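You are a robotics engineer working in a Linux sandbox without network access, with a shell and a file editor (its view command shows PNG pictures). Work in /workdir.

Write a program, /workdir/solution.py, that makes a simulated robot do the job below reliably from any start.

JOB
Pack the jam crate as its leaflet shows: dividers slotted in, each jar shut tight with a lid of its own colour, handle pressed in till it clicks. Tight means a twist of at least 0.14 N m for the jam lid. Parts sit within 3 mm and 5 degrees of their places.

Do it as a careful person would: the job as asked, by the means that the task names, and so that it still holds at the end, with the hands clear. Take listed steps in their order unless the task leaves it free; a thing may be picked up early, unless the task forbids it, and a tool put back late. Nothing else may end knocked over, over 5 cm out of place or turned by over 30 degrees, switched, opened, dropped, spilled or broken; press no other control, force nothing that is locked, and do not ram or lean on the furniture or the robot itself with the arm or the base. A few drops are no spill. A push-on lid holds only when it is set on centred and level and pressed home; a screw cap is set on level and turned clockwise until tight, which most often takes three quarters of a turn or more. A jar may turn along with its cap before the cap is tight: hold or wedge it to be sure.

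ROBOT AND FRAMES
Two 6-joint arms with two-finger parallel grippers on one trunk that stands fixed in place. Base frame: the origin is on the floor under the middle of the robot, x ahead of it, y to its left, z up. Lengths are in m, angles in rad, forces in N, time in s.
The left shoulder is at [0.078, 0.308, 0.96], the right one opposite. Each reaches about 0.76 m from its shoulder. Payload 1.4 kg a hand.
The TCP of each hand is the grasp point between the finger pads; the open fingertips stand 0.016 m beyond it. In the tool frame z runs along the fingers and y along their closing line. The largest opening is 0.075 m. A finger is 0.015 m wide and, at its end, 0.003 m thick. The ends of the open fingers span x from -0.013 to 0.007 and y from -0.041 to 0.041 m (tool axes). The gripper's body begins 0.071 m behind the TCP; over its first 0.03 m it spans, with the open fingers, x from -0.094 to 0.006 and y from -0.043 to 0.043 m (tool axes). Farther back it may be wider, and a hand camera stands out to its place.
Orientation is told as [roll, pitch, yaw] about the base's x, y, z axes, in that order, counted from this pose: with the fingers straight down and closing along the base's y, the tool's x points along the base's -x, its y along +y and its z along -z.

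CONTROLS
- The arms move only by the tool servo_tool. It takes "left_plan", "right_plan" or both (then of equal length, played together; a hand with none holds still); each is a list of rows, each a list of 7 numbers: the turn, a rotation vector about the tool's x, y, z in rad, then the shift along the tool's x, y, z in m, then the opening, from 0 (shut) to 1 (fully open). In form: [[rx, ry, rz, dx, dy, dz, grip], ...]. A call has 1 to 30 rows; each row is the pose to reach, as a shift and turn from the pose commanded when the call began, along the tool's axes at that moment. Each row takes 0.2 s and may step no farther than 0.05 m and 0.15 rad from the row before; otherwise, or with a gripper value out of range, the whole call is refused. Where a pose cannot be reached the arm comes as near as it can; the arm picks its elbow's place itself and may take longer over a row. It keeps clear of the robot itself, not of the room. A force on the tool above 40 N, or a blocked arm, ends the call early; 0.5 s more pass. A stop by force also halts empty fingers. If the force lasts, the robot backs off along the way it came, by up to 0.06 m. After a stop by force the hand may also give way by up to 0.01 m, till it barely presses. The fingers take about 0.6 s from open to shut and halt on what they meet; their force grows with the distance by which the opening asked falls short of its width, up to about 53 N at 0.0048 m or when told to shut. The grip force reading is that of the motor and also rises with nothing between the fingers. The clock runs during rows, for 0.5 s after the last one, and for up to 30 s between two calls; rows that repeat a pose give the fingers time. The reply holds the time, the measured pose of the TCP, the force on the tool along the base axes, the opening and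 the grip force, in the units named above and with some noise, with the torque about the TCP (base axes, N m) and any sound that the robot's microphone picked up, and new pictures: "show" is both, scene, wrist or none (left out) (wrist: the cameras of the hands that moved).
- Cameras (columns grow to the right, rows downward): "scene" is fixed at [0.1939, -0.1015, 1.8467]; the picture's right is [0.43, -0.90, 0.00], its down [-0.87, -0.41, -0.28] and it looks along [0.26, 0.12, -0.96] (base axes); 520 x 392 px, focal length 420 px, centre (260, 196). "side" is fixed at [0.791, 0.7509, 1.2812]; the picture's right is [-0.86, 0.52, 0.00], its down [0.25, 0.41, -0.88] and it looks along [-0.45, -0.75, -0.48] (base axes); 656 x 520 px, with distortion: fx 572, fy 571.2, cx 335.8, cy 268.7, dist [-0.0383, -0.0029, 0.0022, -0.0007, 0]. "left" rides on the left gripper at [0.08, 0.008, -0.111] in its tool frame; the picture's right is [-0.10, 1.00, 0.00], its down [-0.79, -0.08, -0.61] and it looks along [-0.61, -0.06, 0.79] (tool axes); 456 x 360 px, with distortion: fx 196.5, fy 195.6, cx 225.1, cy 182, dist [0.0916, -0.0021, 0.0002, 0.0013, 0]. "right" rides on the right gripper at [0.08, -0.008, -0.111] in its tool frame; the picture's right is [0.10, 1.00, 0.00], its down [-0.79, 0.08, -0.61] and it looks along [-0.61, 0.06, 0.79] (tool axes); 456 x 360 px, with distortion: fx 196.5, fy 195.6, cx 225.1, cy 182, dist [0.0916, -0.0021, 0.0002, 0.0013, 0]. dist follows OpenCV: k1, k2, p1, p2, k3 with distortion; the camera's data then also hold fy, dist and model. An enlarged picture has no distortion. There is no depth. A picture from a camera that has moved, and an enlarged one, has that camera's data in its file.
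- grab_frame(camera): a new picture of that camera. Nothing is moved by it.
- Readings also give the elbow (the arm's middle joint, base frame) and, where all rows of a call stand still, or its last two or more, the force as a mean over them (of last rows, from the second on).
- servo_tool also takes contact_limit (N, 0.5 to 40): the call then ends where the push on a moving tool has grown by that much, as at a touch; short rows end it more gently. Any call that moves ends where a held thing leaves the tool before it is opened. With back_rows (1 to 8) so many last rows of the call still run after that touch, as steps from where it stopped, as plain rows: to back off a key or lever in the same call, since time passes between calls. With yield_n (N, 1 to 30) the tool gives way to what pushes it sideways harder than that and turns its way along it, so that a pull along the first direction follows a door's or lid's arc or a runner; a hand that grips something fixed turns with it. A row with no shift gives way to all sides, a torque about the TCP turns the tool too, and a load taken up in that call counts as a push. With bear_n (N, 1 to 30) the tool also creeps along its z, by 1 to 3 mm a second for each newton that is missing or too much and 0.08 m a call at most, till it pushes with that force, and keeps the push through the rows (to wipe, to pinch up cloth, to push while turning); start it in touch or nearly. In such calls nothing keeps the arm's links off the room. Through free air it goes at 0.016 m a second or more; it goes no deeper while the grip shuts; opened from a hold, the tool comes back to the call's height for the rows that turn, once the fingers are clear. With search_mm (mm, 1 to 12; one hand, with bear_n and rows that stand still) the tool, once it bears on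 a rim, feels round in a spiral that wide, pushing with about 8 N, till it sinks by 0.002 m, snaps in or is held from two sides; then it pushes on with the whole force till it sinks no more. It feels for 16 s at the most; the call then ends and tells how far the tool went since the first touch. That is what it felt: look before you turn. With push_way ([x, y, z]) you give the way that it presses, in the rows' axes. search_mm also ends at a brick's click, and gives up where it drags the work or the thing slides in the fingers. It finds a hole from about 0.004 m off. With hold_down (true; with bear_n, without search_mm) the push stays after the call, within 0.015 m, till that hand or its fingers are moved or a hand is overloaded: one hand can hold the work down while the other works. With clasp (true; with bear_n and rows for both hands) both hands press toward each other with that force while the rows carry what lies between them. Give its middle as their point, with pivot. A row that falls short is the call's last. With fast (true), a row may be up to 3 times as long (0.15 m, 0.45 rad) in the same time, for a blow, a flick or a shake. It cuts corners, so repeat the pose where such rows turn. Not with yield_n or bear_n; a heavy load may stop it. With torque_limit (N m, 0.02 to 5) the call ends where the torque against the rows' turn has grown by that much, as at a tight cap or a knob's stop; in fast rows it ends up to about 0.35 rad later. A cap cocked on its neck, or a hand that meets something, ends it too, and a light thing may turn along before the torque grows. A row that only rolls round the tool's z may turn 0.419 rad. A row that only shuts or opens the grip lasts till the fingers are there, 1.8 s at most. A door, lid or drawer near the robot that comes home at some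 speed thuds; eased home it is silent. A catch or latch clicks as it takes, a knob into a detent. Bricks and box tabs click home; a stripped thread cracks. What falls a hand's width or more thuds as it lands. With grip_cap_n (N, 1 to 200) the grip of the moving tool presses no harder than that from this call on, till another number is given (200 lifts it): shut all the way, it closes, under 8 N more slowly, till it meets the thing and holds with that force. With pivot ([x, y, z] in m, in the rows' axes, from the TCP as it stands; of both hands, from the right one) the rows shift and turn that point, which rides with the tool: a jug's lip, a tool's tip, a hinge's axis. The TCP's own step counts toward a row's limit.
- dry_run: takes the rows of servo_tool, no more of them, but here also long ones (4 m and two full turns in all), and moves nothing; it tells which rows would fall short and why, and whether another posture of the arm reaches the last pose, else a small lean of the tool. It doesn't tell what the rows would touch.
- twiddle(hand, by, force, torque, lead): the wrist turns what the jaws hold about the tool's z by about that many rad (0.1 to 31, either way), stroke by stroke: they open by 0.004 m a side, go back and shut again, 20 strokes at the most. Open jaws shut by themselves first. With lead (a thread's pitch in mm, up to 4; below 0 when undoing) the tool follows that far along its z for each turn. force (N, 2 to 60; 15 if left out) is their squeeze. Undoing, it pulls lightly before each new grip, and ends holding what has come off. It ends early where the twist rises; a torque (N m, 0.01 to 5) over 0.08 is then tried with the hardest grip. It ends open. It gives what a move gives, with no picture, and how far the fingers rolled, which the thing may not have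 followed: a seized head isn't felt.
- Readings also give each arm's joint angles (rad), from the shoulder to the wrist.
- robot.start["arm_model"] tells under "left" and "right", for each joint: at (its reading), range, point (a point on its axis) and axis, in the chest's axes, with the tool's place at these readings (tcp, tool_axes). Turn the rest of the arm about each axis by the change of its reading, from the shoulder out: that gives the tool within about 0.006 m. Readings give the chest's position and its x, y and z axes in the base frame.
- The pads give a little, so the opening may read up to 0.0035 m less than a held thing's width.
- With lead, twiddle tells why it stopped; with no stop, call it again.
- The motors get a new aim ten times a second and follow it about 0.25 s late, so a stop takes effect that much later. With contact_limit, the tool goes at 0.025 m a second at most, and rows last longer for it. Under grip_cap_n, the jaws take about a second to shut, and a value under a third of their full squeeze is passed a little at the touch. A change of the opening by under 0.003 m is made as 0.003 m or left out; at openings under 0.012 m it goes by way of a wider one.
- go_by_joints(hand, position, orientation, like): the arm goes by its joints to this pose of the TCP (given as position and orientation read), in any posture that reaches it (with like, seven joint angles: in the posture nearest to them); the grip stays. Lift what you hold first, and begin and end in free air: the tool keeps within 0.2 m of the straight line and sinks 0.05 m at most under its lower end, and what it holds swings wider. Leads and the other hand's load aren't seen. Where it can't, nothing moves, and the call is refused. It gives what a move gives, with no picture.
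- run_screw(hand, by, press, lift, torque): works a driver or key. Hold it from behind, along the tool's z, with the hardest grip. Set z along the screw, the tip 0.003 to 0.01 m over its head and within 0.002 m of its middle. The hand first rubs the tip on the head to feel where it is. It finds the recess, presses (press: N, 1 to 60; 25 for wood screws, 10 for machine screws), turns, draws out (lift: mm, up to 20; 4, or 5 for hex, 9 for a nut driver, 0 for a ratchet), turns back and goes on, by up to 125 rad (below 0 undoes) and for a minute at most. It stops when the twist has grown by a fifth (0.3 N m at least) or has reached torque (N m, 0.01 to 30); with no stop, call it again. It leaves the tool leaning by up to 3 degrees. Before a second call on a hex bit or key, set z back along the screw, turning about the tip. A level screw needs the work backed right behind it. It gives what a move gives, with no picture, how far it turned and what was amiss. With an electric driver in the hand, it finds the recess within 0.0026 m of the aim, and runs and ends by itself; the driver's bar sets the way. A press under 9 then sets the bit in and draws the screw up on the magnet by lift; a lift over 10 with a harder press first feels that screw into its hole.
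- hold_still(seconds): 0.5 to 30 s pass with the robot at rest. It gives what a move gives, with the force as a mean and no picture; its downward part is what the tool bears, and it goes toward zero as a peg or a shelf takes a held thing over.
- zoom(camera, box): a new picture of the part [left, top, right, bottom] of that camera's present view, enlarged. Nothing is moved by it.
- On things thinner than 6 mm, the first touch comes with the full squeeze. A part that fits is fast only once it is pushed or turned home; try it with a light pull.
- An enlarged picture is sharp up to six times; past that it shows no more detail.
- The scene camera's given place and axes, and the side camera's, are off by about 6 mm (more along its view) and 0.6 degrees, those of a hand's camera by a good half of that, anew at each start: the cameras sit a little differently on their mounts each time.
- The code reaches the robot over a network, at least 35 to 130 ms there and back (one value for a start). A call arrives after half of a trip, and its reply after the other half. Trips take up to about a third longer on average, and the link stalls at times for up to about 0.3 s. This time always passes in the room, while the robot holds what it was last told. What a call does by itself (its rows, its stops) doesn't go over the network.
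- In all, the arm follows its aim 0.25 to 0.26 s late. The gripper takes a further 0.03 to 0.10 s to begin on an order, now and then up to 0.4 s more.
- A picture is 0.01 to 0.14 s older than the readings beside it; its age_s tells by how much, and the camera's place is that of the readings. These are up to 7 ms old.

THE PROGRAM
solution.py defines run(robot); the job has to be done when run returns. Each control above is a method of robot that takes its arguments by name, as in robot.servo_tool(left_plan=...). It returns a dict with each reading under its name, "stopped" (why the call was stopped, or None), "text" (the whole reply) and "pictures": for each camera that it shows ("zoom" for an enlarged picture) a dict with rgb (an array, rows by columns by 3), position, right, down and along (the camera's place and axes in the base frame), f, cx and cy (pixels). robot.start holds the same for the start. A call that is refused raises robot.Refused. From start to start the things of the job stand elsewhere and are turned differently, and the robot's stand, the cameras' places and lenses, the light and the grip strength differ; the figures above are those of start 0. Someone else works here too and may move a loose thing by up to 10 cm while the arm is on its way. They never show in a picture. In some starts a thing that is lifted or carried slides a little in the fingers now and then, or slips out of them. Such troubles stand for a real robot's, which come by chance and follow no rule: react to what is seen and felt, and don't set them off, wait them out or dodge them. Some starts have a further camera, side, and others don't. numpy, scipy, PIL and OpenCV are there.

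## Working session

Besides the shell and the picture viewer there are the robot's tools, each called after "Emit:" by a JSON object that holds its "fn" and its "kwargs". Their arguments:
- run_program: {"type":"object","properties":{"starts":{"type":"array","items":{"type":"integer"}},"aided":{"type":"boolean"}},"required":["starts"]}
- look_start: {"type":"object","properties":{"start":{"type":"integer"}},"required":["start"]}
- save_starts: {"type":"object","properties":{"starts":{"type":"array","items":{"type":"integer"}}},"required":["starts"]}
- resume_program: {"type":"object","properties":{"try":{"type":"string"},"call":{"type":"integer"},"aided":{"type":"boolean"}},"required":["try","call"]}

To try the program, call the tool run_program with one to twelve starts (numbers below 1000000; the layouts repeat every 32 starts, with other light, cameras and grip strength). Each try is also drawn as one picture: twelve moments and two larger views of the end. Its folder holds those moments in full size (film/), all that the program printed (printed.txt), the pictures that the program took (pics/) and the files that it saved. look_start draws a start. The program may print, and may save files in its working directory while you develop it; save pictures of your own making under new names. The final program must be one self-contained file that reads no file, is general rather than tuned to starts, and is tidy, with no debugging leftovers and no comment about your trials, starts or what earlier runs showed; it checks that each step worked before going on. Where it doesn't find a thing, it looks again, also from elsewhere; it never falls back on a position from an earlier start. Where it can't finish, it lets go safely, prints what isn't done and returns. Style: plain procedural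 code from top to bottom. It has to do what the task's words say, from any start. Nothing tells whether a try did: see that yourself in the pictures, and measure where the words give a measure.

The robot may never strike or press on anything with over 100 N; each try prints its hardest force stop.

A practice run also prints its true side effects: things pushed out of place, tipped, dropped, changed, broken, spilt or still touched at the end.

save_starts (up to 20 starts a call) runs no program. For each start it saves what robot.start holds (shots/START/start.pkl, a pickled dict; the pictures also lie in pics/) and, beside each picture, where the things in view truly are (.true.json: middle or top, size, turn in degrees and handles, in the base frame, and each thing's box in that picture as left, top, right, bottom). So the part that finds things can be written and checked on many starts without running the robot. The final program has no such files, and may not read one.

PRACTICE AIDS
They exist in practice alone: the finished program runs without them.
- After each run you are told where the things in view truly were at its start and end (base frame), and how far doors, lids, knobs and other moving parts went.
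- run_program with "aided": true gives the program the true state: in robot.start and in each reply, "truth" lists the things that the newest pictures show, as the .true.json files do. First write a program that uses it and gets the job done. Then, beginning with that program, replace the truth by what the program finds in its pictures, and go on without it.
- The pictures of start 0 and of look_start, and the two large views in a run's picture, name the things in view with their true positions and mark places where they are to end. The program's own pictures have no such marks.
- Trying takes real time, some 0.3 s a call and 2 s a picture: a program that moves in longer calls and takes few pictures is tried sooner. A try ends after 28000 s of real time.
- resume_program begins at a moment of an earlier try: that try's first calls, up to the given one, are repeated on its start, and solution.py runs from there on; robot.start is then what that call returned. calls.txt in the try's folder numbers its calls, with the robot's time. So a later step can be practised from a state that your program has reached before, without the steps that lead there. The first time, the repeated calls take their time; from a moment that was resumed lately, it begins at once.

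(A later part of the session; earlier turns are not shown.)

```bash
cd /workdir; cat src/h_move.py src/i_plan.py
```

```text
# ---------------------------------------------------------------- moving

FULL_OPENING = 75 * MM
PARKED = {"left": np.array([0.9, 0.1, 0.2, -0.4, 0.0, -0.2]), "right": np.array([-1.05, 0.15, 0.15, -0.4, 0.0, 0.15])}
JOINT_MARGIN = np.array([0.1, 0.1, 0.42, 0.04, 0.1, 0.12])
FINGER_STATIONS = np.array([(16, 3.1, -7.3), (12, 3.8, -10), (8, 4.4, -13), (4, 5.1, -15), (0, 5.7, -18), (-6, 6.7, -22),
                            (-12, 7.7, -26), (-22, 12, -35), (-32, 16, -44), (-44, 21, -68), (-55, 25.4, -94)])
HAND_BALLS = np.array([(x, y, -78, 11) for x in (-83, -64, -44, -24, -5) for y in (-26, 0, 26)]
                      + [(x, y, z, 4) for x in range(-90, 3, 7) for y in (-39, 39) for z in (-75, -82)]
                      + [(-44, 0, -105, 32), (-80, 0, -100, 16), (-44, 0, -140, 36), (-44, 0, -175, 45), (-44, 0, -215, 45),
                         (5, 0, -120, 12), (28, 0, -120, 12), (50, 0, -120, 12), (85, 0, -118, 22)]) * MM
STIFFNESS = np.array([72, 68, 70, 17, 10, 10])
STRANGER_HEIGHT, AMPLE = 60 * MM, 15 * MM
LEAFLET_START, LEAFLET_LEAN = 0.32, 0.4  # along the mat's far edge from its right end; set-back per height


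def joints_for(hand, tools):
    """The joint readings at which a hand truly takes these poses."""
    over_foot = inverse(frames[hand + " foot"]["pose"]) @ tools @ inverse(frames[hand]["pose"])
    return arm_joints(over_foot) - frames[hand + " joints"]["offsets"]


def tools_at(hand, joints):
    return frames[hand + " foot"]["pose"] @ arm_pose(joints + frames[hand + " joints"]["offsets"]) @ frames[hand]["pose"]


def slack(hand, tools):
    """By how many rad the tightest joint keeps its margin at these poses; below zero they are out of reach."""
    joints = joints_for(hand, tools)
    room = [np.minimum(angles - JOINT_LOW, JOINT_HIGH - angles) for angles in (joints, joints + frames[hand + " joints"]["offsets"])]
    return (np.minimum(room[0], room[1] + (0, 0, 0, 1, 0, 1)) - JOINT_MARGIN).min(-1)


def hand_balls(opening, load=None):
    """Balls (x, y, z, radius) that make up a hand, with the points of what it carries."""
    fingers = [(x, side * (opening / MM / 2 + y), z, 0) for z, thick, back in FINGER_STATIONS for side in (1, -1)
               for x, y in ((5.5, 0), (5.5, thick), (back / 2, (thick + 3) / 2), (back, 3), (back, 0))]
    carried = np.zeros((0, 3)) if load is None else load[::1 + len(load) // 150]
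    return np.r_[np.array(fingers) * MM, HAND_BALLS, np.insert(carried, 3, 0, axis=1)]


def present_balls(hand):
    loads = [carry(place(name, hand), models[name]["point"]) for name in riding_on(hand)]
    return hand_balls(readings[hand + "_grip_width"], np.concatenate(loads) if loads else None)


def obstacles(*skip):
    """The models and poses of all things but these."""
    return [(models[name], place(name)) for name in models if name not in skip]


def clearance(tools, balls, things):
    """For each tool pose, the gap (up to AMPLE) to things, to strangers on the mat and to the leaflets behind it."""
    points, radii = carry(tools, balls[:, :3]).reshape(-1, 3), np.tile(balls[:, 3], len(tools))
    x, y, z = points.T.copy()
    gaps = np.full(len(points), AMPLE)
    if "room" in notes:
        behind = np.maximum(notes["mat"][1, 0] + LEAFLET_LEAN * (z - TABLE_Z) - x, notes["mat"][0, 1] + LEAFLET_START - y)
        strangers = np.maximum(map_value(notes["room"], points) - GRID, z - TABLE_Z - STRANGER_HEIGHT)
        gaps = np.minimum(gaps, np.minimum(behind, strangers) - radii)
    for model, where in things:
        corners = carry(where, model["corners"])
        middle, half = (corners.max(0) + corners.min(0)) / 2, np.ptp(corners, axis=0) / 2 + AMPLE
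        near = np.flatnonzero(z - radii < middle[2] + half[2])
        near = near[np.maximum(np.abs(x[near] - middle[0]) - half[0], np.abs(y[near] - middle[1]) - half[1]) < radii[near]]
        local = carry(inverse(where), points[near])
        for part in model["solids"] if len(near) else ():
            if np.ptp(part["corners"][:, 2]) > 0.5 * MM:
                gaps[near] = np.minimum(gaps[near], depth_outside(part, local) - radii[near])
    return gaps.reshape(len(tools), -1).min(1)


def play(robot, hand, path, **options):
    """Steers through joint readings, row by row, from where the arm stands. Returns why it stopped, if it did."""
    start, tools = arm_pose(frames[hand + " joints"]["read"]), arm_pose(np.array(path))
    for first in range(0, len(tools), 30):
        steps = to_twist(inverse(start) @ tools[first:first + 30])
        rows = np.insert(steps, 6, min(1.0, notes[hand + " opening"] / FULL_OPENING), axis=1)
        stopped = note(robot.servo_tool(**{hand + "_plan": rows.tolist()}, **options))["stopped"]
        if stopped:
            return stopped
        start = start @ from_twist(steps[-1])
    return None


def stand(robot, hand, rows=1, **options):
    return play(robot, hand, [frames[hand + " joints"]["read"]] * rows, **options)


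def set_opening(robot, hand, opening, **options):
    """Moves the fingers and returns how far apart they end."""
    notes[hand + " opening"] = opening
    stand(robot, hand, **options)
    return readings[hand + "_grip_width"]


def line(start, goal, step):
    """Poses from start (left out) to goal, no more than a row apart."""
    twist = to_twist(inverse(start) @ goal)
    count = 1 + int(max(np.linalg.norm(twist[3:]) / step, np.linalg.norm(twist[:3]) / 0.1))
    return start @ from_twist(np.linspace(0, 1, count + 1)[1:, None] * twist)


def glide(robot, hand, goal, step=15 * MM, **options):
    """Moves the tool straight to a pose."""
    return play(robot, hand, joints_for(hand, line(place(hand), goal, step)), **options)


def push_down(robot, hand, force):
    """Adds so many N to the downward push of a hand that bears on something, by the stiffness of its joints."""
    joints = frames[hand + " joints"]["read"]
    tool, jacobian = arm_jacobian(joints)
    return play(robot, hand, [joints + jacobian[3:].T @ tool[2, :3] * -force * share / STIFFNESS
                              for share in np.linspace(0, 1, 2 + int(abs(force) / 4))[1:]])


def misfit(hand, goal, points):
    """The largest level and upright distances of points on the tool from where a tool pose would have them."""
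    error = carry(goal, points) - carry(place(hand), points)
    return np.linalg.norm(error[:, :2], axis=1).max(), np.abs(error[:, 2]).max()


def settle(robot, hand, goal, points, level=0.7 * MM, height=2.5 * MM, tries=10):
    """Nudges the sticking joints till points on the tool are where the pose goal() would have them."""
    for attempt in range(tries):
        off, high = misfit(hand, goal(), points)
        if off < level * (1 + attempt / tries) and high < height:
            return True
        now = place(hand)
        glide(robot, hand, now @ from_twist(to_twist(inverse(now) @ goal()) * (1.0 if attempt == 0 else 0.7)))
    return False


def way_up(hand, joints, top):
    """Joint readings that lift the tool to a height: straight up while the arm reaches, then from the shoulder."""
    tool = tools_at(hand, joints)
    tools = pose(position=np.arange(0, max(top - tool[2, 3], MM), 8 * MM)[:, None] * UP) @ tool
    tools = tools[:max(1, np.cumprod(slack(hand, tools) > -0.1).sum())]
    straight = joints_for(hand, tools)
    swings = np.arange(0.02, min(0.9, (top - tools[-1, 2, 3]) / 0.42), 0.02)[:, None] * (0, -1, 0, 1, 0, 0)
    return np.r_[straight, np.minimum(straight[-1] + swings, np.maximum(straight[-1], JOINT_HIGH - JOINT_MARGIN))]


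def route(hand, goal):
    """The lowest clear way to these joint readings: up, across and down again. Near its ends it may be tight."""
    start, balls, things = frames[hand + " joints"]["read"], present_balls(hand), obstacles(*riding_on(hand))
    ends = tools_at(hand, np.array([start, goal]))
    end_gaps, best = clearance(ends, balls, things), (-6 * MM, None)
    lowest = TABLE_Z + (50 if riding_on(hand) else 75) * MM
    for top in ends[:, 2, 3].min() + np.arange(0, 0.32, 0.015):
        up, down = way_up(hand, start, top), way_up(hand, goal, top)[::-1]
        across = np.linspace(up[-1], down[0], 2 + int(np.abs(down[0] - up[-1]).max() / 0.02))
        points = carry(tools_at(hand, across), balls[:, :3])
        if np.linalg.norm(points[0] - points[-1], axis=1).max() > 40 * MM and (points[..., 2] - balls[:, 3]).min() < lowest:
            continue
        path = np.r_[up, across[1:-1], down]
        tools = tools_at(hand, path)
        aside = np.linalg.norm(tools[:, None, :2, 3] - ends[:, :2, 3], axis=2)
        spare = (clearance(tools, balls, things) - np.minimum((end_gaps + 0.3 * aside - 3 * MM).min(1), 14 * MM)).min()
        if spare > 0:
            return path
        best = max(best, (spare, path), key=lambda option: option[0])
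    return best[1]


def travel(robot, hand, goal):
    """Takes the arm to these joint readings along a clear way. Returns whether it got there."""
    if goal is not PARKED[hand]:
        park(robot, HANDS[hand == "left"])
    path = route(hand, goal)
    if path is None:
        say("no route")  #DEV
        return False
    tools = arm_pose(path)
    steps = to_twist(np.linalg.inv(tools[:-1]) @ tools[1:])
    pace = 22 * MM if riding_on(hand) else 35 * MM
    gone = np.r_[0, np.cumsum(np.maximum(np.linalg.norm(steps[:, 3:], axis=1) / pace, np.linalg.norm(steps[:, :3], axis=1) / 0.125))]
    count = 3 + int(gone[-1])
    marks = np.interp(np.arange(1, count + 2), [0, 2, count - 2, count] if count > 4 else [0, count],
                      [0, 1, gone[-1] - 1, gone[-1]] if count > 4 else [0, gone[-1]])
    return play(robot, hand, np.transpose([np.interp(marks, gone, angles) for angles in path.T])) is None


def park(robot, hand):
    if np.abs(frames[hand + " joints"]["read"] - PARKED[hand]).max() > 0.1:
        travel(robot, hand, PARKED[hand])


def hover_over(robot, hand, point, height, swing=0.0):
    """Takes a hand to where its camera looks down at a point of the table. Returns whether it got there."""
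    toward = unit((point - ARM_FOOT[hand][:3, 3]) * (1, 1, 0))
    tools = np.array([tool_pose(point + height * UP - back * toward, np.arctan2(toward[1], toward[0]) + swing, pitch * DEG)
                      for back in (0.05, 0.1, 0.15, 0.2) for pitch in range(0, 31, 5)])
    reachable = tools[slack(hand, tools) > 0]
    return len(reachable) > 0 and travel(robot, hand, joints_for(hand, reachable[0]))
# ---------------------------------------------------------------- choosing a hand and a grasp
# A task names a part, the thing it is to go onto (None: the table), its possible poses there and, as entry,
# how high over them it first meets that thing. A plan adds a hand, a grasp and their cost.

PAD = np.array([-1, 0, 9]) * MM
TIP_CORNERS = np.array([(5.1, 0, 16), (-7.3, 0, 16)]) * MM
PITCHES = np.arange(0, 51, 5) * DEG
HEADINGS = np.arange(0, 360, 7.5) * DEG
WIDTHS = {"short": 4 * MM, "long": 4 * MM, "jar": 34 * MM, "lid": 39.7 * MM, "handle": 13.8 * MM, "crate": 7 * MM}
LIFTS = {"short": 50 * MM, "long": 50 * MM, "jar": 50 * MM, "lid": 35 * MM, "handle": 35 * MM, "crate": 25 * MM}
RADII = {"jar": 32 * MM, "lid": 20 * MM}
STROKE_STEPS = 10


def pinch(x, y, lowest, yaw, pitch, roll):
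    """The tool pose whose pads lie over a point, with the fingertips reaching down to the height lowest."""
    tool = pose(turn([roll, 0, 0])) @ tool_pose((0, 0, 0), yaw, pitch)
    pad = carry(tool, PAD)
    return shift(x - pad[0], y - pad[1], lowest - carry(tool, TIP_CORNERS)[:, 2].min()) @ tool


@functools.cache
def grasps_of(kind):
    """Tool poses in the frame of an upright part, each with a cost; the pitch changes fastest."""
    if kind in ("jar", "lid"):
        ways = [(0, 0, 53.5 if kind == "jar" else 1.5, yaw, 0, 0) for yaw in HEADINGS]
    elif kind == "crate":
        ways = [(x, y, 22, yaw, 0, abs(x) / 57) for x in (-57, 0, 57) for y in (-59, 59) for yaw in (0, np.pi)]
        ways += [(x, y, 22, yaw, 0, 1) for x in (-87.1, 87.1) for y in (-35, 35) for yaw in (np.pi / 2, -np.pi / 2)]
    elif kind == "long":
        ways = [(x, 0, lowest, yaw, roll, abs(x) / 20 + abs(roll) / 4 + lowest / 20) for x in (0, -12, 12, -45, 45)
                for lowest in (19, 23) for yaw in (0, np.pi) for roll in (0, -3, 3, -5, 5)]
    else:
        places, lowest = ((-13, 13), 15) if kind == "short" else ((0, -25, 25), BAR_Z / MM - 11)
        ways = [(x, 0, lowest, yaw, 0, abs(x) / 15) for x in places for yaw in (0, np.pi)]
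    options = [(pinch(x * MM, y * MM, lowest * MM, yaw, pitch, roll * DEG), cost + ((pitch - 10 * DEG) / (12 * DEG)) ** 2)
               for x, y, lowest, yaw, roll, cost in ways for pitch in PITCHES]
    return tuple(np.array(column) for column in zip(*options))


def ratings(hand, kind, tools, things):
    """What each of these tool poses round a part costs in reach and clearance; infinite where it won't do."""
    room = np.minimum(slack(hand, tools), slack(hand, shift(z=LIFTS[kind]) @ tools))
    gaps = np.full(len(tools), -np.inf)
    if (room > -0.1).any():
        gaps[room > -0.1] = clearance(tools[room > -0.1], hand_balls(WIDTHS[kind] + 14 * MM), things) / MM
    costs = 12 * (0.2 - room).clip(0) + 150 * (-room).clip(0) + 0.5 * (7 - gaps).clip(0) + 6 * (1.5 - gaps).clip(0)
    return np.where(gaps > -2, costs, np.inf)


def taking(hand, name, more=()):
    """What each grasp of a part costs where the part is."""
    grasps, costs = grasps_of(kind_of(name))
    return costs + ratings(hand, kind_of(name), place(name) @ grasps, obstacles(name) + list(more))


def finishing(hand, task, grasps):
    """What each grasp (column) costs at each home (row); with a lid on a jar the hand must also turn a whole stroke."""
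    name, base = task["name"], task["base"]
    tools = (place(base) @ task["homes"][:, None] @ grasps).reshape(-1, 4, 4)
    costs = ratings(hand, kind_of(name), tools, obstacles(name, base) if base in JARS else obstacles(name))
    costs = costs.reshape(-1, len(grasps)) + np.reshape(task["extras"], (-1, 1))
    if base in JARS:
        costs = costs + 0.3 * joints_for(hand, tools)[:, 5].reshape(costs.shape) ** 2
        costs = np.max([np.roll(costs, step, 0) for step in range(STROKE_STEPS + 1)], axis=0)
    return costs


def onward(hand, task):
    """What each grasp costs at its best home; a lid can be turned any way, so only the pitch counts there."""
    grasps = grasps_of(kind_of(task["name"]))[0]
    if task["base"] in JARS:
        return np.tile(finishing(hand, task, grasps[:len(PITCHES)]).min(0), len(HEADINGS))
    return finishing(hand, task, grasps).min(0)


def new_task(name, base, homes, entry=0.0, extras=0.0):
    return {"name": name, "base": base, "homes": np.array(homes), "entry": entry, "extras": extras}


def new_plan(task, hand, costs):
    return {"task": task, "hand": hand, "cost": costs.min(), "grasp": grasps_of(kind_of(task["name"]))[0][costs.argmin()]}


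def cheapest(plans):
    return min((plan for plan in plans if plan and np.isfinite(plan["cost"])), key=lambda plan: plan["cost"], default=None)


def plan_direct(task):
    return cheapest(new_plan(task, hand, taking(hand, task["name"]) + onward(hand, task)) for hand in HANDS)


# ---------------------------------------------------------------- making room and bringing things within reach

CELL_X, CELL_Y = {"red": -57 * MM, "orange": 0.0, "purple": 57 * MM}, 28.7 * MM
PACKED_CRATE = assemble([block((-91, 91), (-63, 63), (0, 40), PINE), block((-82, 82), (-54, 54), (40, 75), PINE)])


def ground_plan(name, *poses):
    """The spots of the table that a thing covers at these poses and between them."""
    corners = np.concatenate([carry(where, models[name]["corners"]) for where in poses])
    return silhouette([{"corners": corners}], np.eye(4), 1000 * UP)


def radial(hand, points):
    return np.linalg.norm(points[..., :2] - ARM_FOOT[hand][:2, 3], axis=-1)


def free_spots(name, crate_goal):
    """A few places with room for a jar or lid: within reach of both hands, or of one at least."""
    taken = [ground_plan(other, place(other)) for other in on_table() if other != name]
    taken += [notes["room"] == 0] + ([ground_plan("crate", place("crate"), crate_goal)] if "crate" in models else [])
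    radius = RADII[kind_of(name)]
    room = (distance_to(np.any(taken, axis=0)) - radius) / MM
    base = np.where((room > 10) & on_mat(SPOTS, radius + 12 * MM), ((30 - room) / 10).clip(0) ** 2, np.inf)
    base += 4 * np.linalg.norm(SPOTS[..., :2] - place(name)[:2, 3], axis=2)
    left, right = (((radial(hand, SPOTS) - 0.46) / 0.04).clip(0) ** 2 for hand in HANDS)
    spots = []
    for scores in (base + left + right, base + right, base + left):
        for _ in range(3):
            for spot in spots:
                scores[np.linalg.norm(SPOTS - spot, axis=2) < 30 * MM] = np.inf
            if np.isfinite(scores.min()):
                spots.append(SPOTS.reshape(-1, 3)[scores.argmin()])
    return spots


def plan_relay(name, crate_goal, task=None):
    """The best way to set a jar or lid down on a free spot, from which its task can go on."""
    kind = kind_of(name)
    grasps, costs = grasps_of(kind)
    takes = {hand: taking(hand, name) for hand in HANDS}
    later = {hand: costs + (onward(hand, task) if task else 2 * (hand == "left")) for hand in HANDS}
    things, plans = obstacles(name) + [(PACKED_CRATE, crate_goal)], []
    for spot in free_spots(name, crate_goal):
        there = {hand: ratings(hand, kind, shift(*spot) @ grasps, things) for hand in HANDS}
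        for index, yaw in enumerate(HEADINGS):
            turned = {hand: np.roll(there[hand], -index * len(PITCHES)) for hand in HANDS}
            rest = min((turned[hand] + later[hand]).min() for hand in HANDS) + 5 + 4 * notes["moved"].count(name)
            relay = new_task(name, None, [upright(spot, yaw)])
            plans += [new_plan(relay, hand, takes[hand] + turned[hand] + rest) for hand in HANDS]
    return cheapest(plans)


def remoteness(where):
    """What it costs to work at the crate in this pose: the right hand brings the handle, either hand the rest."""
    cells = carry(where, np.array([(x, y, 0) for x in CELL_X.values() for y in (-CELL_Y, CELL_Y)]))
    farthest = np.minimum(radial("left", cells), radial("right", cells)).max()
    return ((np.array([radial("right", where[:3, 3]) - 0.48, farthest - 0.51]) / 0.02).clip(0) ** 2).sum()


def choose_crate_goal():
    """Where the crate had best stand, and the jars and lids that are in its way there."""
    now = place("crate")
    fixed = distance_to((notes["room"] == 0) | (ground_plan("rack", place("rack")) > 0))
    least = min(15 * MM, fixed[ground_plan("crate", now) > 0].min() - GRID)
    loose = [name for name in on_table() if kind_of(name) in RADII]
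    centres = np.array([place(name)[:3, 3] for name in loose]).reshape(-1, 3)
    needs = np.array([RADII[kind_of(name)] + 12 * MM for name in loose])
    needs = np.minimum(needs, map_value(distance_to(ground_plan("crate", now)), centres) - GRID)
    best = remoteness(now) - 2.5 - 2 * notes["moved"].count("crate"), now, []
    for step in itertools.product(np.arange(-0.22, 0.001, 0.01), np.arange(-0.12, 0.061, 0.01)):
        goal = shift(*step) @ now
        cost = remoteness(goal) + 5 * np.linalg.norm(step)
        if cost < best[0] and (carry(goal, models["crate"]["corners"])[:, :2] > notes["mat"][0] + 15 * MM).all():
            swept = ground_plan("crate", now, goal)
            in_way = [name for name, near in zip(loose, map_value(distance_to(swept), centres) < needs) if near]
            if fixed[swept > 0].min() >= least and cost + 1.2 * len(in_way) < best[0]:
                best = cost + 1.2 * len(in_way), goal, in_way
    return best[1:]


def stranded(name):
    """Whether a jar or lid can be taken much better now than once the crate is full."""
    later = min(taking(hand, name, [(PACKED_CRATE, place("crate"))]).min() for hand in HANDS)
    return later > 6 and later > 3 + min(taking(hand, name).min() for hand in HANDS)


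def plan_preparation():
    """While the crate holds no jar: draws it within easy reach, and fetches out what it would shut in."""
    goal, in_way = choose_crate_goal()
    if in_way:
        return cheapest(plan_relay(name, goal) for name in in_way)
    if np.linalg.norm(goal - place("crate")) > MM:
        return plan_direct(new_task("crate", None, [goal]))
    return cheapest(plan_relay(name, goal) for name in on_table()
                    if kind_of(name) in RADII and notes["moved"].count(name) < 2 and stranded(name))
```

```bash
cd /workdir; cat src/j_handle.py src/k_job.py
```

```text
# ---------------------------------------------------------------- picking up and setting down

WIGGLE = np.r_[circle(1.3 * MM, 6), circle(2.6 * MM, 8)]
SLIDE, NUDGE = spread(3, 3, 3, 3), spread(0.05, 3, 4, 0.05)
LID_SEAT = shift(z=56 * MM)
TIGHT_TWIST = 0.36


def height_over(name, base, home):
    return place(name, base)[2, 3] - home[2, 3]


def holding_at(hand, name, base, home, height, aside=(0, 0)):
    """The tool pose that holds a part this high over its home in the frame of base."""
    return place(base) @ shift(*aside, height) @ home @ inverse(place(name, hand))


def holds_something(hand):
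    return readings[hand + "_grip_width"] > 1.5 * MM and notes[hand + " opening"] == 0


def rise(robot, hand, height):
    return glide(robot, hand, shift(z=height) @ place(hand), 8 * MM)


def note_pinch(hand, name):
    """Takes in that the middle plane of a pinched part, or its axis, lies midway between the pads."""
    placed, effect = relative(name, hand)
    kind, (x, _, z) = kind_of(name), carry(inverse(placed), PAD)
    if kind in ("short", "long"):
        points = np.array([(x + dx * MM, 0, z + dz * MM) for dx in (-12, 12) for dz in (-6, 6)])
    elif kind == "handle":
        points = np.array([(x + dx * MM, 0, BAR_Z) for dx in (-12, 12)])
    else:
        points = np.array([(0, 0, z + dz * MM) for dz in (-6, 6)])
    rows = np.c_[np.cross(points, placed[1, :3]), np.tile(placed[1, :3], (len(points), 1))] / (0.3 * MM)
    correct(effect, rows.T @ rows, -rows.T @ carry(placed, points)[:, 1] / (0.3 * MM))


def shut_on(robot, hand, name):
    """Shuts the fingers. Returns whether they met the part's width; from then on it rides with the hand."""
    kind = kind_of(name)
    width = set_opening(robot, hand, 0)
    say("width", width)  #DEV
    if not -2.5 * MM < width - WIDTHS[kind] < 1.5 * MM:
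        set_opening(robot, hand, min(FULL_OPENING, max(width, WIDTHS[kind]) + 12 * MM))
        return False
    attach(name, hand)
    if kind != "crate":
        loosen(name, spread(1, 1.5, 1.2, 0.5))
        note_pinch(hand, name)
    return True


def grip(robot, hand, name, grasp):
    """Takes hold of a part with this grasp, looking at it on the way. Returns whether that worked."""
    kind = kind_of(name)
    notes[hand + " opening"] = WIDTHS[kind] + 18 * MM

    def over(height):
        return shift(z=height) @ place(name) @ grasp

    if not travel(robot, hand, joints_for(hand, over(LIFTS[kind] + 5 * MM))) or not undisturbed(robot):
        return False
    if frames[name]["parent"] is not None and not measure(robot, hand, frames[name]["parent"], NUDGE):
        return False
    view = view_of(robot, hand, name, 8 * MM)
    if not recognise(view, name, NUDGE) or kind == "jar" and notes["labels"][name] < 0.6 and read_labels(view, name):
        return False
    if glide(robot, hand, over(22 * MM)) or not measure(robot, hand, name):
        return False
    settle(robot, hand, lambda: over(20 * MM), PAD[None], level=1.2 * MM, height=4 * MM)
    glide(robot, hand, over(0), 6 * MM)
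    settle(robot, hand, lambda: over(0), PAD[None], level=1.0 * MM, height=1.3 * MM, tries=4)
    measure(robot, hand, name)
    say("before close", tw(inverse(over(0)) @ place(hand)))  #DEV
    return max(misfit(hand, over(0), PAD[None])) < 4 * MM and shut_on(robot, hand, name)


def lift(robot, hand, name):
    """Lifts a gripped part a little. Returns whether it hangs in the hand."""
    measure(robot, hand, name)
    rise(robot, hand, 25 * MM)
    loosen(name, spread(0.7, 0.5, 0.3, 0.3))
    return holds_something(hand) and measure(robot, hand, name, SLIDE)


def line_up(robot, hand, name, base, home, entry):
    """Brings the held part to just above the height entry. Returns whether the part and its goal are in sight."""
    corners, seen = models[name]["corners"], "crate" if base in JARS else base
    feet = corners[corners[:, 2] < corners[:, 2].min() + MM]
    loosen(name, spread(0.5, 0.3, 0.3, 0.3))
    if not (holds_something(hand) and measure(robot, hand, name, SLIDE) and measure(robot, hand, seen, NUDGE)):
        return False
    if base in JARS:
        measure(robot, hand, base)
    glide(robot, hand, holding_at(hand, name, base, home, entry + 6 * MM), 8 * MM)
    measure(robot, hand, seen)
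    measure(robot, hand, name, SLIDE)
    settle(robot, hand, lambda: holding_at(hand, name, base, home, entry + 4 * MM), carry(place(name, hand), feet))
    say("settled", tw(inverse(home) @ place(name, base)))  #DEV
    return holds_something(hand)


def lower(robot, hand, name, base, home, floor, asides=()):
    """Lowers the held part in short steps to the height floor over its home. Returns whether it got there.

    Where it meets something, it keeps a light push and tries these level offsets.
    """
    lag, aside, asides = 0.0, (0, 0), iter(asides)
    while height_over(name, base, home) > floor:
        height, step = height_over(name, base, home), 3 * MM
        if lag > 7 * MM:
            step, aside = 0.0, next(asides, None)
        if aside is None or glide(robot, hand, holding_at(hand, name, base, home, height - step, aside)):
            return False
        lag += step - height + height_over(name, base, home)
        say("lower", tw(inverse(home) @ place(name, base)), "lag %.1f" % (lag / MM), readings[hand + "_wrist_force"])  #DEV
    return True


def let_go(robot, hand, name, base, home):
    """Opens the hand, leaves the part standing upright at the height of its home, and backs off."""
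    set_opening(robot, hand, WIDTHS[kind_of(name)] + 12 * MM)
    now = place(name, base)
    lay_down(name, base, upright((*now[:2, 3], home[2, 3]), yaw_of(now)),
             spread(0.1, 1.5, 1.5, 0.1) if base is None else spread(1, 1, 1, 1))
    loosen(hand, spread(0.2, 0.2, 0.7, 1))
    rise(robot, hand, 30 * MM)


def set_down(robot, hand, name, home):
    """Sets the held part on the table. Returns whether it is seen standing there."""
    glide(robot, hand, holding_at(hand, name, None, home, 7 * MM), 8 * MM)
    lower(robot, hand, name, None, home, -12 * MM)
    if not holds_something(hand):
        return False
    let_go(robot, hand, name, None, home)
    notes["moved"].append(name)
    return measure(robot, hand, name, NUDGE)


def draw_crate(robot, hand, home):
    """Slides the gripped crate to another place, hardly lifting it."""
    rise(robot, hand, 6 * MM)
    if glide(robot, hand, holding_at(hand, "crate", None, home, 4 * MM), 6 * MM):
        return False
    return set_down(robot, hand, "crate", home)


# ---------------------------------------------------------------- the last stretch: sliding in, screwing on, pressing home

def slide_home(robot, hand, name, base, home):
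    """Slides a part that has entered down to its seat. Returns whether it got there."""
    rise(robot, hand, -height_over(name, base, home) - 5 * MM)
    push = 2 if kind_of(name) == "jar" else 6
    push_down(robot, hand, push)
    say("down", tw(inverse(home) @ place(name, base)), readings[hand + "_wrist_force"])  #DEV
    seated = height_over(name, base, home) < 4 * MM
    push_down(robot, hand, -push)
    return seated


def press_home(robot, hand, name, base, home):
    """Presses the handle harder and harder till it clicks. Returns whether it did."""
    lower(robot, hand, name, base, home, -4 * MM)
    push, clicked = 0, False
    while push < 40 and not clicked:
        if push_down(robot, hand, 2):
            return False
        push, clicked = push + 2, any(sound in readings["text"].partition("heard:")[2] for sound in ("snap", "click"))
        say("press", push, tw(inverse(home) @ place(name, base)), readings[hand + "_wrist_force"])  #DEV
    push_down(robot, hand, -push)
    return clicked


def swivel(robot, hand, name, angle, climb=0.0):
    """Turns the hand about the upright axis of a lid."""
    axis = place(name)[:3, 3]
    shares = np.linspace(0, 1, 2 + int(abs(angle) / 0.11))[1:]
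    tools = [upright(axis + climb * min(1, 3 * share) * UP, angle * share) @ shift(*-axis) @ place(hand) for share in shares]
    return play(robot, hand, joints_for(hand, np.array(tools)))


def screw_home(robot, hand, name, jar, home):
    """Turns a lid clockwise, stroke by stroke, till it is tight; the cell keeps the jar from turning with it."""
    grasp, turned = inverse(place(name, hand)), 0.0
    lower(robot, hand, name, jar, home, -6 * MM)
    if height_over(name, jar, home) > 6 * MM:
        return False
    while turned < 4 * np.pi:
        for _ in range(STROKE_STEPS):
            if swivel(robot, hand, name, -HEADINGS[1], -0.06 * MM) or not holds_something(hand):
                return False
            turned += HEADINGS[1]
            say("turn %.0f" % (turned / DEG), tw(LID_SEAT @ inverse(LID_SEAT) @ place(name, jar))[3:], readings[hand + "_wrist_force"], "%.2f" % readings[hand + "_wrist_torque"][2])  #DEV
            if readings[hand + "_wrist_torque"][2] > TIGHT_TWIST:
                swivel(robot, hand, name, 3 * DEG)
                return True
        set_opening(robot, hand, WIDTHS["lid"] + 10 * MM)
        set_frame(name, jar, shift(z=height_over(name, jar, home)) @ home, spread(0.5, 0, 0.3, 1))
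        swivel(robot, hand, name, wrap(yaw_of(place(name) @ grasp @ inverse(place(hand)))), 5 * MM)
        measure(robot, hand, name)
        settle(robot, hand, lambda: place(name) @ grasp, PAD[None], level=1 * MM, height=1.3 * MM, tries=5)
        if not shut_on(robot, hand, name):
            return False
        rise(robot, hand, -5 * MM)
    return False


def sits_right(robot, hand, name, base, home):
    """Looks at a part that has been let go. Returns whether it is not seen to be out of its place."""
    measure(robot, hand, "crate" if base in JARS else base, NUDGE)
    measure(robot, hand, name)
    error = inverse(home) @ place(name, base)
    say("LEFT AT", name, tw(error))  #DEV
    askew = tilt_of(error) if base in JARS else np.linalg.norm(to_twist(error)[:3])
    return askew < 5 * DEG and np.abs(error[:3, 3]).max() < 3 * MM


def deliver(robot, hand, task):
    """Brings the held part to the home of its task that suits the grasp best. Returns whether it sits there."""
    name, base, entry = task["name"], task["base"], task["entry"]
    costs = finishing(hand, task, inverse(place(name, hand))[None])[:, 0]
    home = task["homes"][costs.argmin()]
    say("deliver", name, base, "%.1f" % costs.min())  #DEV
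    if np.isinf(costs.min()) or not travel(robot, hand, joints_for(hand, holding_at(hand, name, base, home, entry + 20 * MM))):
        return False
    if base is None:
        measure(robot, hand, name, SLIDE)
        return set_down(robot, hand, name, home)
    finish = screw_home if base in JARS else press_home if (name, base) == ("handle", "crate") else slide_home
    for attempt in range(3):
        if attempt and name == "handle":
            measure(robot, "scene", base)
            measure(robot, "scene", name)
        if not line_up(robot, hand, name, base, home, entry):
            return False
        if lower(robot, hand, name, base, home, entry - 5 * MM, WIGGLE) and finish(robot, hand, name, base, home):
            let_go(robot, hand, name, base, home)
            return sits_right(robot, hand, name, base, home)
        if not holds_something(hand):
            return False
        rise(robot, hand, entry + 22 * MM - height_over(name, base, home))
    return False
# ---------------------------------------------------------------- the job

GROOVES = {"short divider 1": (-28.5 * MM, np.pi / 2), "short divider 2": (28.5 * MM, np.pi / 2), "long divider": (0, 0)}
PARTS = [*GROOVES, *JARS, *LIDS, "handle"]
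HANDLE_SEAT = 12 * MM
MOST_SETBACKS = 14


def look_over(robot):
    """Makes sure of where the things on the table are, and searches for missing ones, if need be with the hands' cameras."""
    for hand in HANDS:
        if not riding_on(hand):
            park(robot, hand)
    for name in on_table():
        if name == "crate":
            notes["purple_end"] = place(name)[:3, 0]
        if not measure(robot, "scene", name, NUDGE):
            say("LOST", name)  #DEV
            del models[name]
    view = take_view(robot, "scene")
    notes.setdefault("mat", find_mat(view))
    find_in_view(robot, view)
    map_strangers(view)
    for hand, y in (("right", -0.25), ("right", -0.05), ("left", 0.05), ("left", 0.25)):
        point = np.array([notes["mat"][:, 0].mean(), y, TABLE_Z])
        if missing() and not any(map(riding_on, HANDS)) and hover_over(robot, hand, point, 0.22):
            say("MISSING", missing())  #DEV
            find_in_view(robot, take_view(robot, hand, SPOTS[::8, ::8].reshape(-1, 3)))
            map_strangers(view)


def calibrate(robot, hand):
    """Learns where a hand's camera sits from the fingers, and where the hand truly is from the crate."""
    for swing in (0, 0.7, -0.7):
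        if hover_over(robot, hand, place("crate")[:3, 3], 0.15, swing):
            for opening in (30 * MM, FULL_OPENING) if swing == 0 else ():
                set_opening(robot, hand, opening)
                measure(robot, hand, hand)
            measure(robot, hand, "crate")


def unrack(name):
    """From now on a part that stands in the rack counts as a thing of its own."""
    if name in notes["racked"]:
        notes["racked"].remove(name)
        models["rack"], models[name] = build_model("rack"), build_model(name)
        set_frame(name, "rack", RACK_PLACES[name], np.array([0.7 * DEG, 0.1 * DEG, 0.3 * DEG, 1 * MM, 0.3 * MM, 0.1 * MM]))


def jar_task(name):
    """A jar goes to its colour's far cell first, with its labels toward the crate's long sides if it possibly can."""
    twins = [other for other in notes["done"] if other in JARS and colour_of(other) == colour_of(name)]
    row = -np.sign(place(twins[0], "crate")[1, 3]) if twins else np.copysign(1, place("crate")[0, 1])
    homes = [upright((CELL_X[colour_of(name)], row * CELL_Y, FLOOR_Z), quarter * np.pi / 2) for quarter in range(4)]
    return new_task(name, "crate", homes, 35 * MM, (0, 30, 0, 30))


def open_tasks():
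    """The tasks that are left of the first step of the leaflet that isn't done."""
    left = [name for name in PARTS if name not in notes["done"]]
    if left[0] in RACK_PLACES:
        unrack(left[0])
        x, yaw = GROOVES.get(left[0], (0, 0))
        seat, rim = (FLOOR_Z, WALL_Z) if left[0] in GROOVES else (HANDLE_SEAT, SOCKET_Z)
        tasks = [new_task(left[0], "crate", [upright((x, 0, seat), yaw + half) for half in (0, np.pi)], rim - seat)]
    elif left[0] in JARS:
        tasks = [jar_task(name) for name in left if name in JARS]
    else:
        bare = [jar for jar in JARS if not set(riding_on(jar)) & set(notes["done"])]
        tasks = [new_task(name, jar, [LID_SEAT @ upright((0, 0, 0), yaw) for yaw in HEADINGS], JAR_HEIGHT - LID_SEAT[2, 3])
                 for name in left if name in LIDS for jar in bare if colour_of(jar) == colour_of(name)]
    return [task for task in tasks if task["name"] in models]


def next_plan():
    """The next thing to do: a preparation, a task of the leaflet, or a relay that brings its part within reach."""
    if "crate" not in models or "rack" not in models:
        return None
    tasks = open_tasks()
    plan = None if riding_on("crate") else plan_preparation()
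    plan = plan or cheapest(map(plan_direct, tasks))
    if plan is None or plan["cost"] > 7 and plan["task"]["base"] is not None and plan["task"]["name"] != "crate":
        loose = [task for task in tasks if kind_of(task["name"]) in RADII]
        plan = cheapest([plan] + [plan_relay(task["name"], place("crate"), task) for task in loose])
    return plan


def carry_out(robot, plan):
    """Carries out a plan and ticks its part off where it has reached its place. Returns whether all went well."""
    task, hand, name = plan["task"], plan["hand"], plan["task"]["name"]
    checkpoint()  #DEV
    say("PLAN", name, "->", task["base"], hand, "cost %.1f" % plan["cost"], "pitch %.0f" % (180 - tilt_of(plan["grasp"]) / DEG), task["homes"][0][:2, 3] / MM)  #DEV
    if not grip(robot, hand, name, plan["grasp"]):
        return False
    if name == "crate":
        return draw_crate(robot, hand, task["homes"][0])
    if not (lift(robot, hand, name) and deliver(robot, hand, task)):
        return False
    if task["base"] is not None:
        notes["done"].append(name)
    if name in GROOVES:
        notes["slotted"][name] = min(task["homes"], key=lambda home: np.abs(home - place(name, "crate")).sum())
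        models["crate"] = build_model("crate")
        del models[name]
    return True


def put_back(robot, hand, name):
    """Frees a hand: what came from the rack goes back there, anything else onto a spot that is seen to be bare."""
    if name in RACK_PLACES:
        if "rack" in models:
            deliver(robot, hand, new_task(name, "rack", [RACK_PLACES[name] @ upright((0, 0, 0), yaw) for yaw in (0, np.pi)], 11 * MM))
    elif name == "crate":
        set_down(robot, hand, name, upright((*place(name)[:2, 3], TABLE_Z), yaw_of(place(name))))
    else:
        map_strangers(take_view(robot, "scene"))
        homes = [upright(spot, yaw) for spot in free_spots(name, place("crate")) for yaw in HEADINGS[::2]]
        if homes:
            deliver(robot, hand, new_task(name, None, homes))


def recover(robot):
    """After a setback: empties the hands and takes a fresh look at everything."""
    for hand in HANDS:
        for name in riding_on(hand):
            if holds_something(hand):
                put_back(robot, hand, name)
        for name in riding_on(hand):
            if not holds_something(hand):
                say("DROPPED", name)  #DEV
                del models[name]
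    look_over(robot)


def pack(robot):
    look_over(robot)
    for hand in HANDS if "crate" in models else ():
        calibrate(robot, hand)
    setbacks = 0
    while len(notes["done"]) < len(PARTS) and setbacks < MOST_SETBACKS:
        plan = None if any(map(riding_on, HANDS)) else next_plan()
        if plan is None or not carry_out(robot, plan):
            setbacks += 1
            say("SETBACK", setbacks, plan is None)  #DEV
            recover(robot)


def run(robot):
    robot = Traced(robot)  #DEV
    set_up_frames(robot.start)
    pack(robot)
    for hand in HANDS:
        park(robot, hand)
    checkpoint()  #DEV
    left = [name for name in PARTS if name not in notes["done"]]
    print("Not done: " + ", ".join(left) if left else "The crate is packed.")
```

```bash
cd /workdir; cat dev/trace.py dev/plans.sh build.py
```

```text
import pickle, os, time, sys, json
LOG = open('trace.txt', 'w'); NCALL = [0]; FITS = []
np.set_printoptions(precision=1, suppress=True, linewidth=200)
def say(*a):
    print('[%d %.0fs]' % (NCALL[0], readings.get('t', 0)), *a, file=LOG, flush=True)
def tw(T):
    t = to_twist(T); return np.r_[t[:3] / DEG, t[3:] / MM]
class Traced:
    def __init__(s, robot):
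        s.robot = robot; s.start = robot.start; s.Refused = robot.Refused
    def __getattr__(s, name):
        f = getattr(s.robot, name)
        def g(**k):
            r = f(**k); NCALL[0] += 1
            opts = {a: b for a, b in k.items() if not a.endswith('plan')}
            if r.get('truth'): notes['truth'] = {**notes.get('truth', {}), NCALL[0]: r['truth']}
            extra = [l for l in r['text'].splitlines() if not l.startswith(('left', 'right', 'chest', 't:'))] if name != 'zoom' and name != 'grab_frame' else []
            if name != 'zoom' and (opts or extra or r.get('stopped')):
                h = k.get('hand') or ('left' if 'left_plan' in k else 'right')
                say('   call', name, opts, 'F', r.get(h + '_wrist_force'), 'M', r.get(h + '_wrist_torque'), 'w', r.get(h + '_grip_width'), str(r.get('stopped'))[:75], [e[:200] for e in extra if not r.get('stopped') or r['stopped'][:30] not in e])
            return r
        return g
_fit_view, _fit_model = fit_view, fit_model
LAST = {}; DRY = {}
def fit_model(view, model, placed, cov, others):
    out = _fit_model(view, model, placed, cov, others)
    LAST.setdefault('first', (placed, cov)); LAST.update(placed=placed @ from_twist(out[0]), others=others, model=model, info=out[1])
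    return out
def fit_view(view, name, least):
    LAST.clear(); q = _fit_view(view, name, least)
    if least == np.inf or (q < least and DRY.get("n") == NCALL[0] and not DRY.get("wide")):
        DRY.update(n=NCALL[0], wide=least != np.inf, q=q); return q
    i, cue, w = visible_edges(view, LAST['model'], LAST['placed'], LAST['others'])
    im = cv2.resize(view['image'][:, :, ::-1].clip(0, 255).astype(np.uint8), None, fx=1.5, fy=1.5, interpolation=cv2.INTER_CUBIC)
    for u, c in zip(project(view, carry(LAST['placed'], LAST['model']['point'][i])), cue.any(1)):
        cv2.circle(im, (int(((u[0] + .5) * 1.5 - .5) * 16), int(((u[1] + .5) * 1.5 - .5) * 16)), 14, (0, 255, 0) if c else (255, 0, 255), -1, cv2.LINE_AA, 4)
    cv2.putText(im, '%d %s %.2f' % (NCALL[0], name, q), (4, 18), 0, .6, (0, 255, 255), 2)
    cv2.imwrite('fit%04d.jpg' % NCALL[0], im, [cv2.IMWRITE_JPEG_QUALITY, 80])
    d = inverse(LAST['first'][0]) @ LAST['placed']
    say('fit', view['camera'][:5], name, 'q %.2f' % q, 'n', len(i), 'moved', tw(d), 'other %.2f' % DRY['q'] if DRY.get('n') == NCALL[0] else '', '' if q >= least else 'REJECTED')
    FITS.append(dict(n=NCALL[0], name=name, camera=view['camera'], q=q, placed=LAST['placed'], info=LAST['info'], first=LAST['first'], f=view['f'], centre=view['centre'],
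                     read={h: frames[h + ' joints']['read'] for h in HANDS}, width={h: readings[h + '_grip_width'] for h in HANDS}, parent=frames[name]['parent'],
                     others={o: place(o, view['camera']) for o in [*models, *HANDS] if o != name}, racked=list(notes['racked']), slotted=dict(notes['slotted'])))
    return q
def checkpoint():
    pickle.dump((frames, list(models), {k: v for k, v in notes.items()}, covariance, NCALL[0]), open('state%04d.pkl' % NCALL[0], 'wb')); say('checkpoint'); pickle.dump(FITS, open('fits.pkl', 'wb')) if len(notes['done']) in (9, 16) else 0
def restore(robot, path):
    f, m, n, c, k = pickle.load(open(path, 'rb')); frames.update(f); notes.update(n); covariance[:] = c; NCALL[0] = k
    for name in m: models[name] = build_model(name)
    if 'left_position' in robot.start: note(robot.start)
def snap(robot, camera, points, tag):
    p = take_view(robot, camera, np.array(points))
    if p is not None: cv2.imwrite('snap%04d_%s.jpg' % (NCALL[0], tag), p['image'][:, :, ::-1].clip(0, 255).astype(np.uint8))
#!/bin/bash
# compact plan list of a trace
awk '/PLAN/{for(i=1;i<=NF;i++) if($i=="->"){n=$4" "substr($5,1,1)$6; sub(/->/,"",n); to=$(i+1)} ; for(i=1;i<=NF;i++){ if($i=="cost"){c=$(i+1);h=substr($(i-1),1,1)} if($i=="pitch")p=$(i+1)}; printf "%s%s %s%s/%s, ", n, (to=="None"?"*":""), h, c, p} /SETBACK|DROPPED|LOST|MISSING|SLIPPED|no route/{$1="";$2=""; printf "<%s >", $0} END{print ""}' $1 | sed 's/ d1/1/g;s/ d2/2/g;s/long d/long/g;s/SETBACK/SB/g;s/ False//g;s/crate -[A-Za-z]*/CRATE/g;s/handle -crate/handle/g;s/jar /J/g;s/lid /L/g'
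import glob,sys,re
def core(): return '\n\n\n'.join(open(f).read().strip('\n') for f in sorted(glob.glob('/workdir/src/*.py')))+'\n'
if __name__=='__main__':
    s=core()
    if sys.argv[1:]==['--final']: s=''.join(l for l in s.splitlines(True) if '#DEV' not in l)
    else:
        for f in sys.argv[1:]: s+='\n\n'+open('/workdir/dev/'+f).read()
    open('/workdir/solution.py','w').write(s); compile(s,'solution.py','exec'); print(len(s.splitlines()),'lines')
```

```bash
cd /workdir; python3 build.py trace.py; nproc
```

```text
1723 lines
2
```

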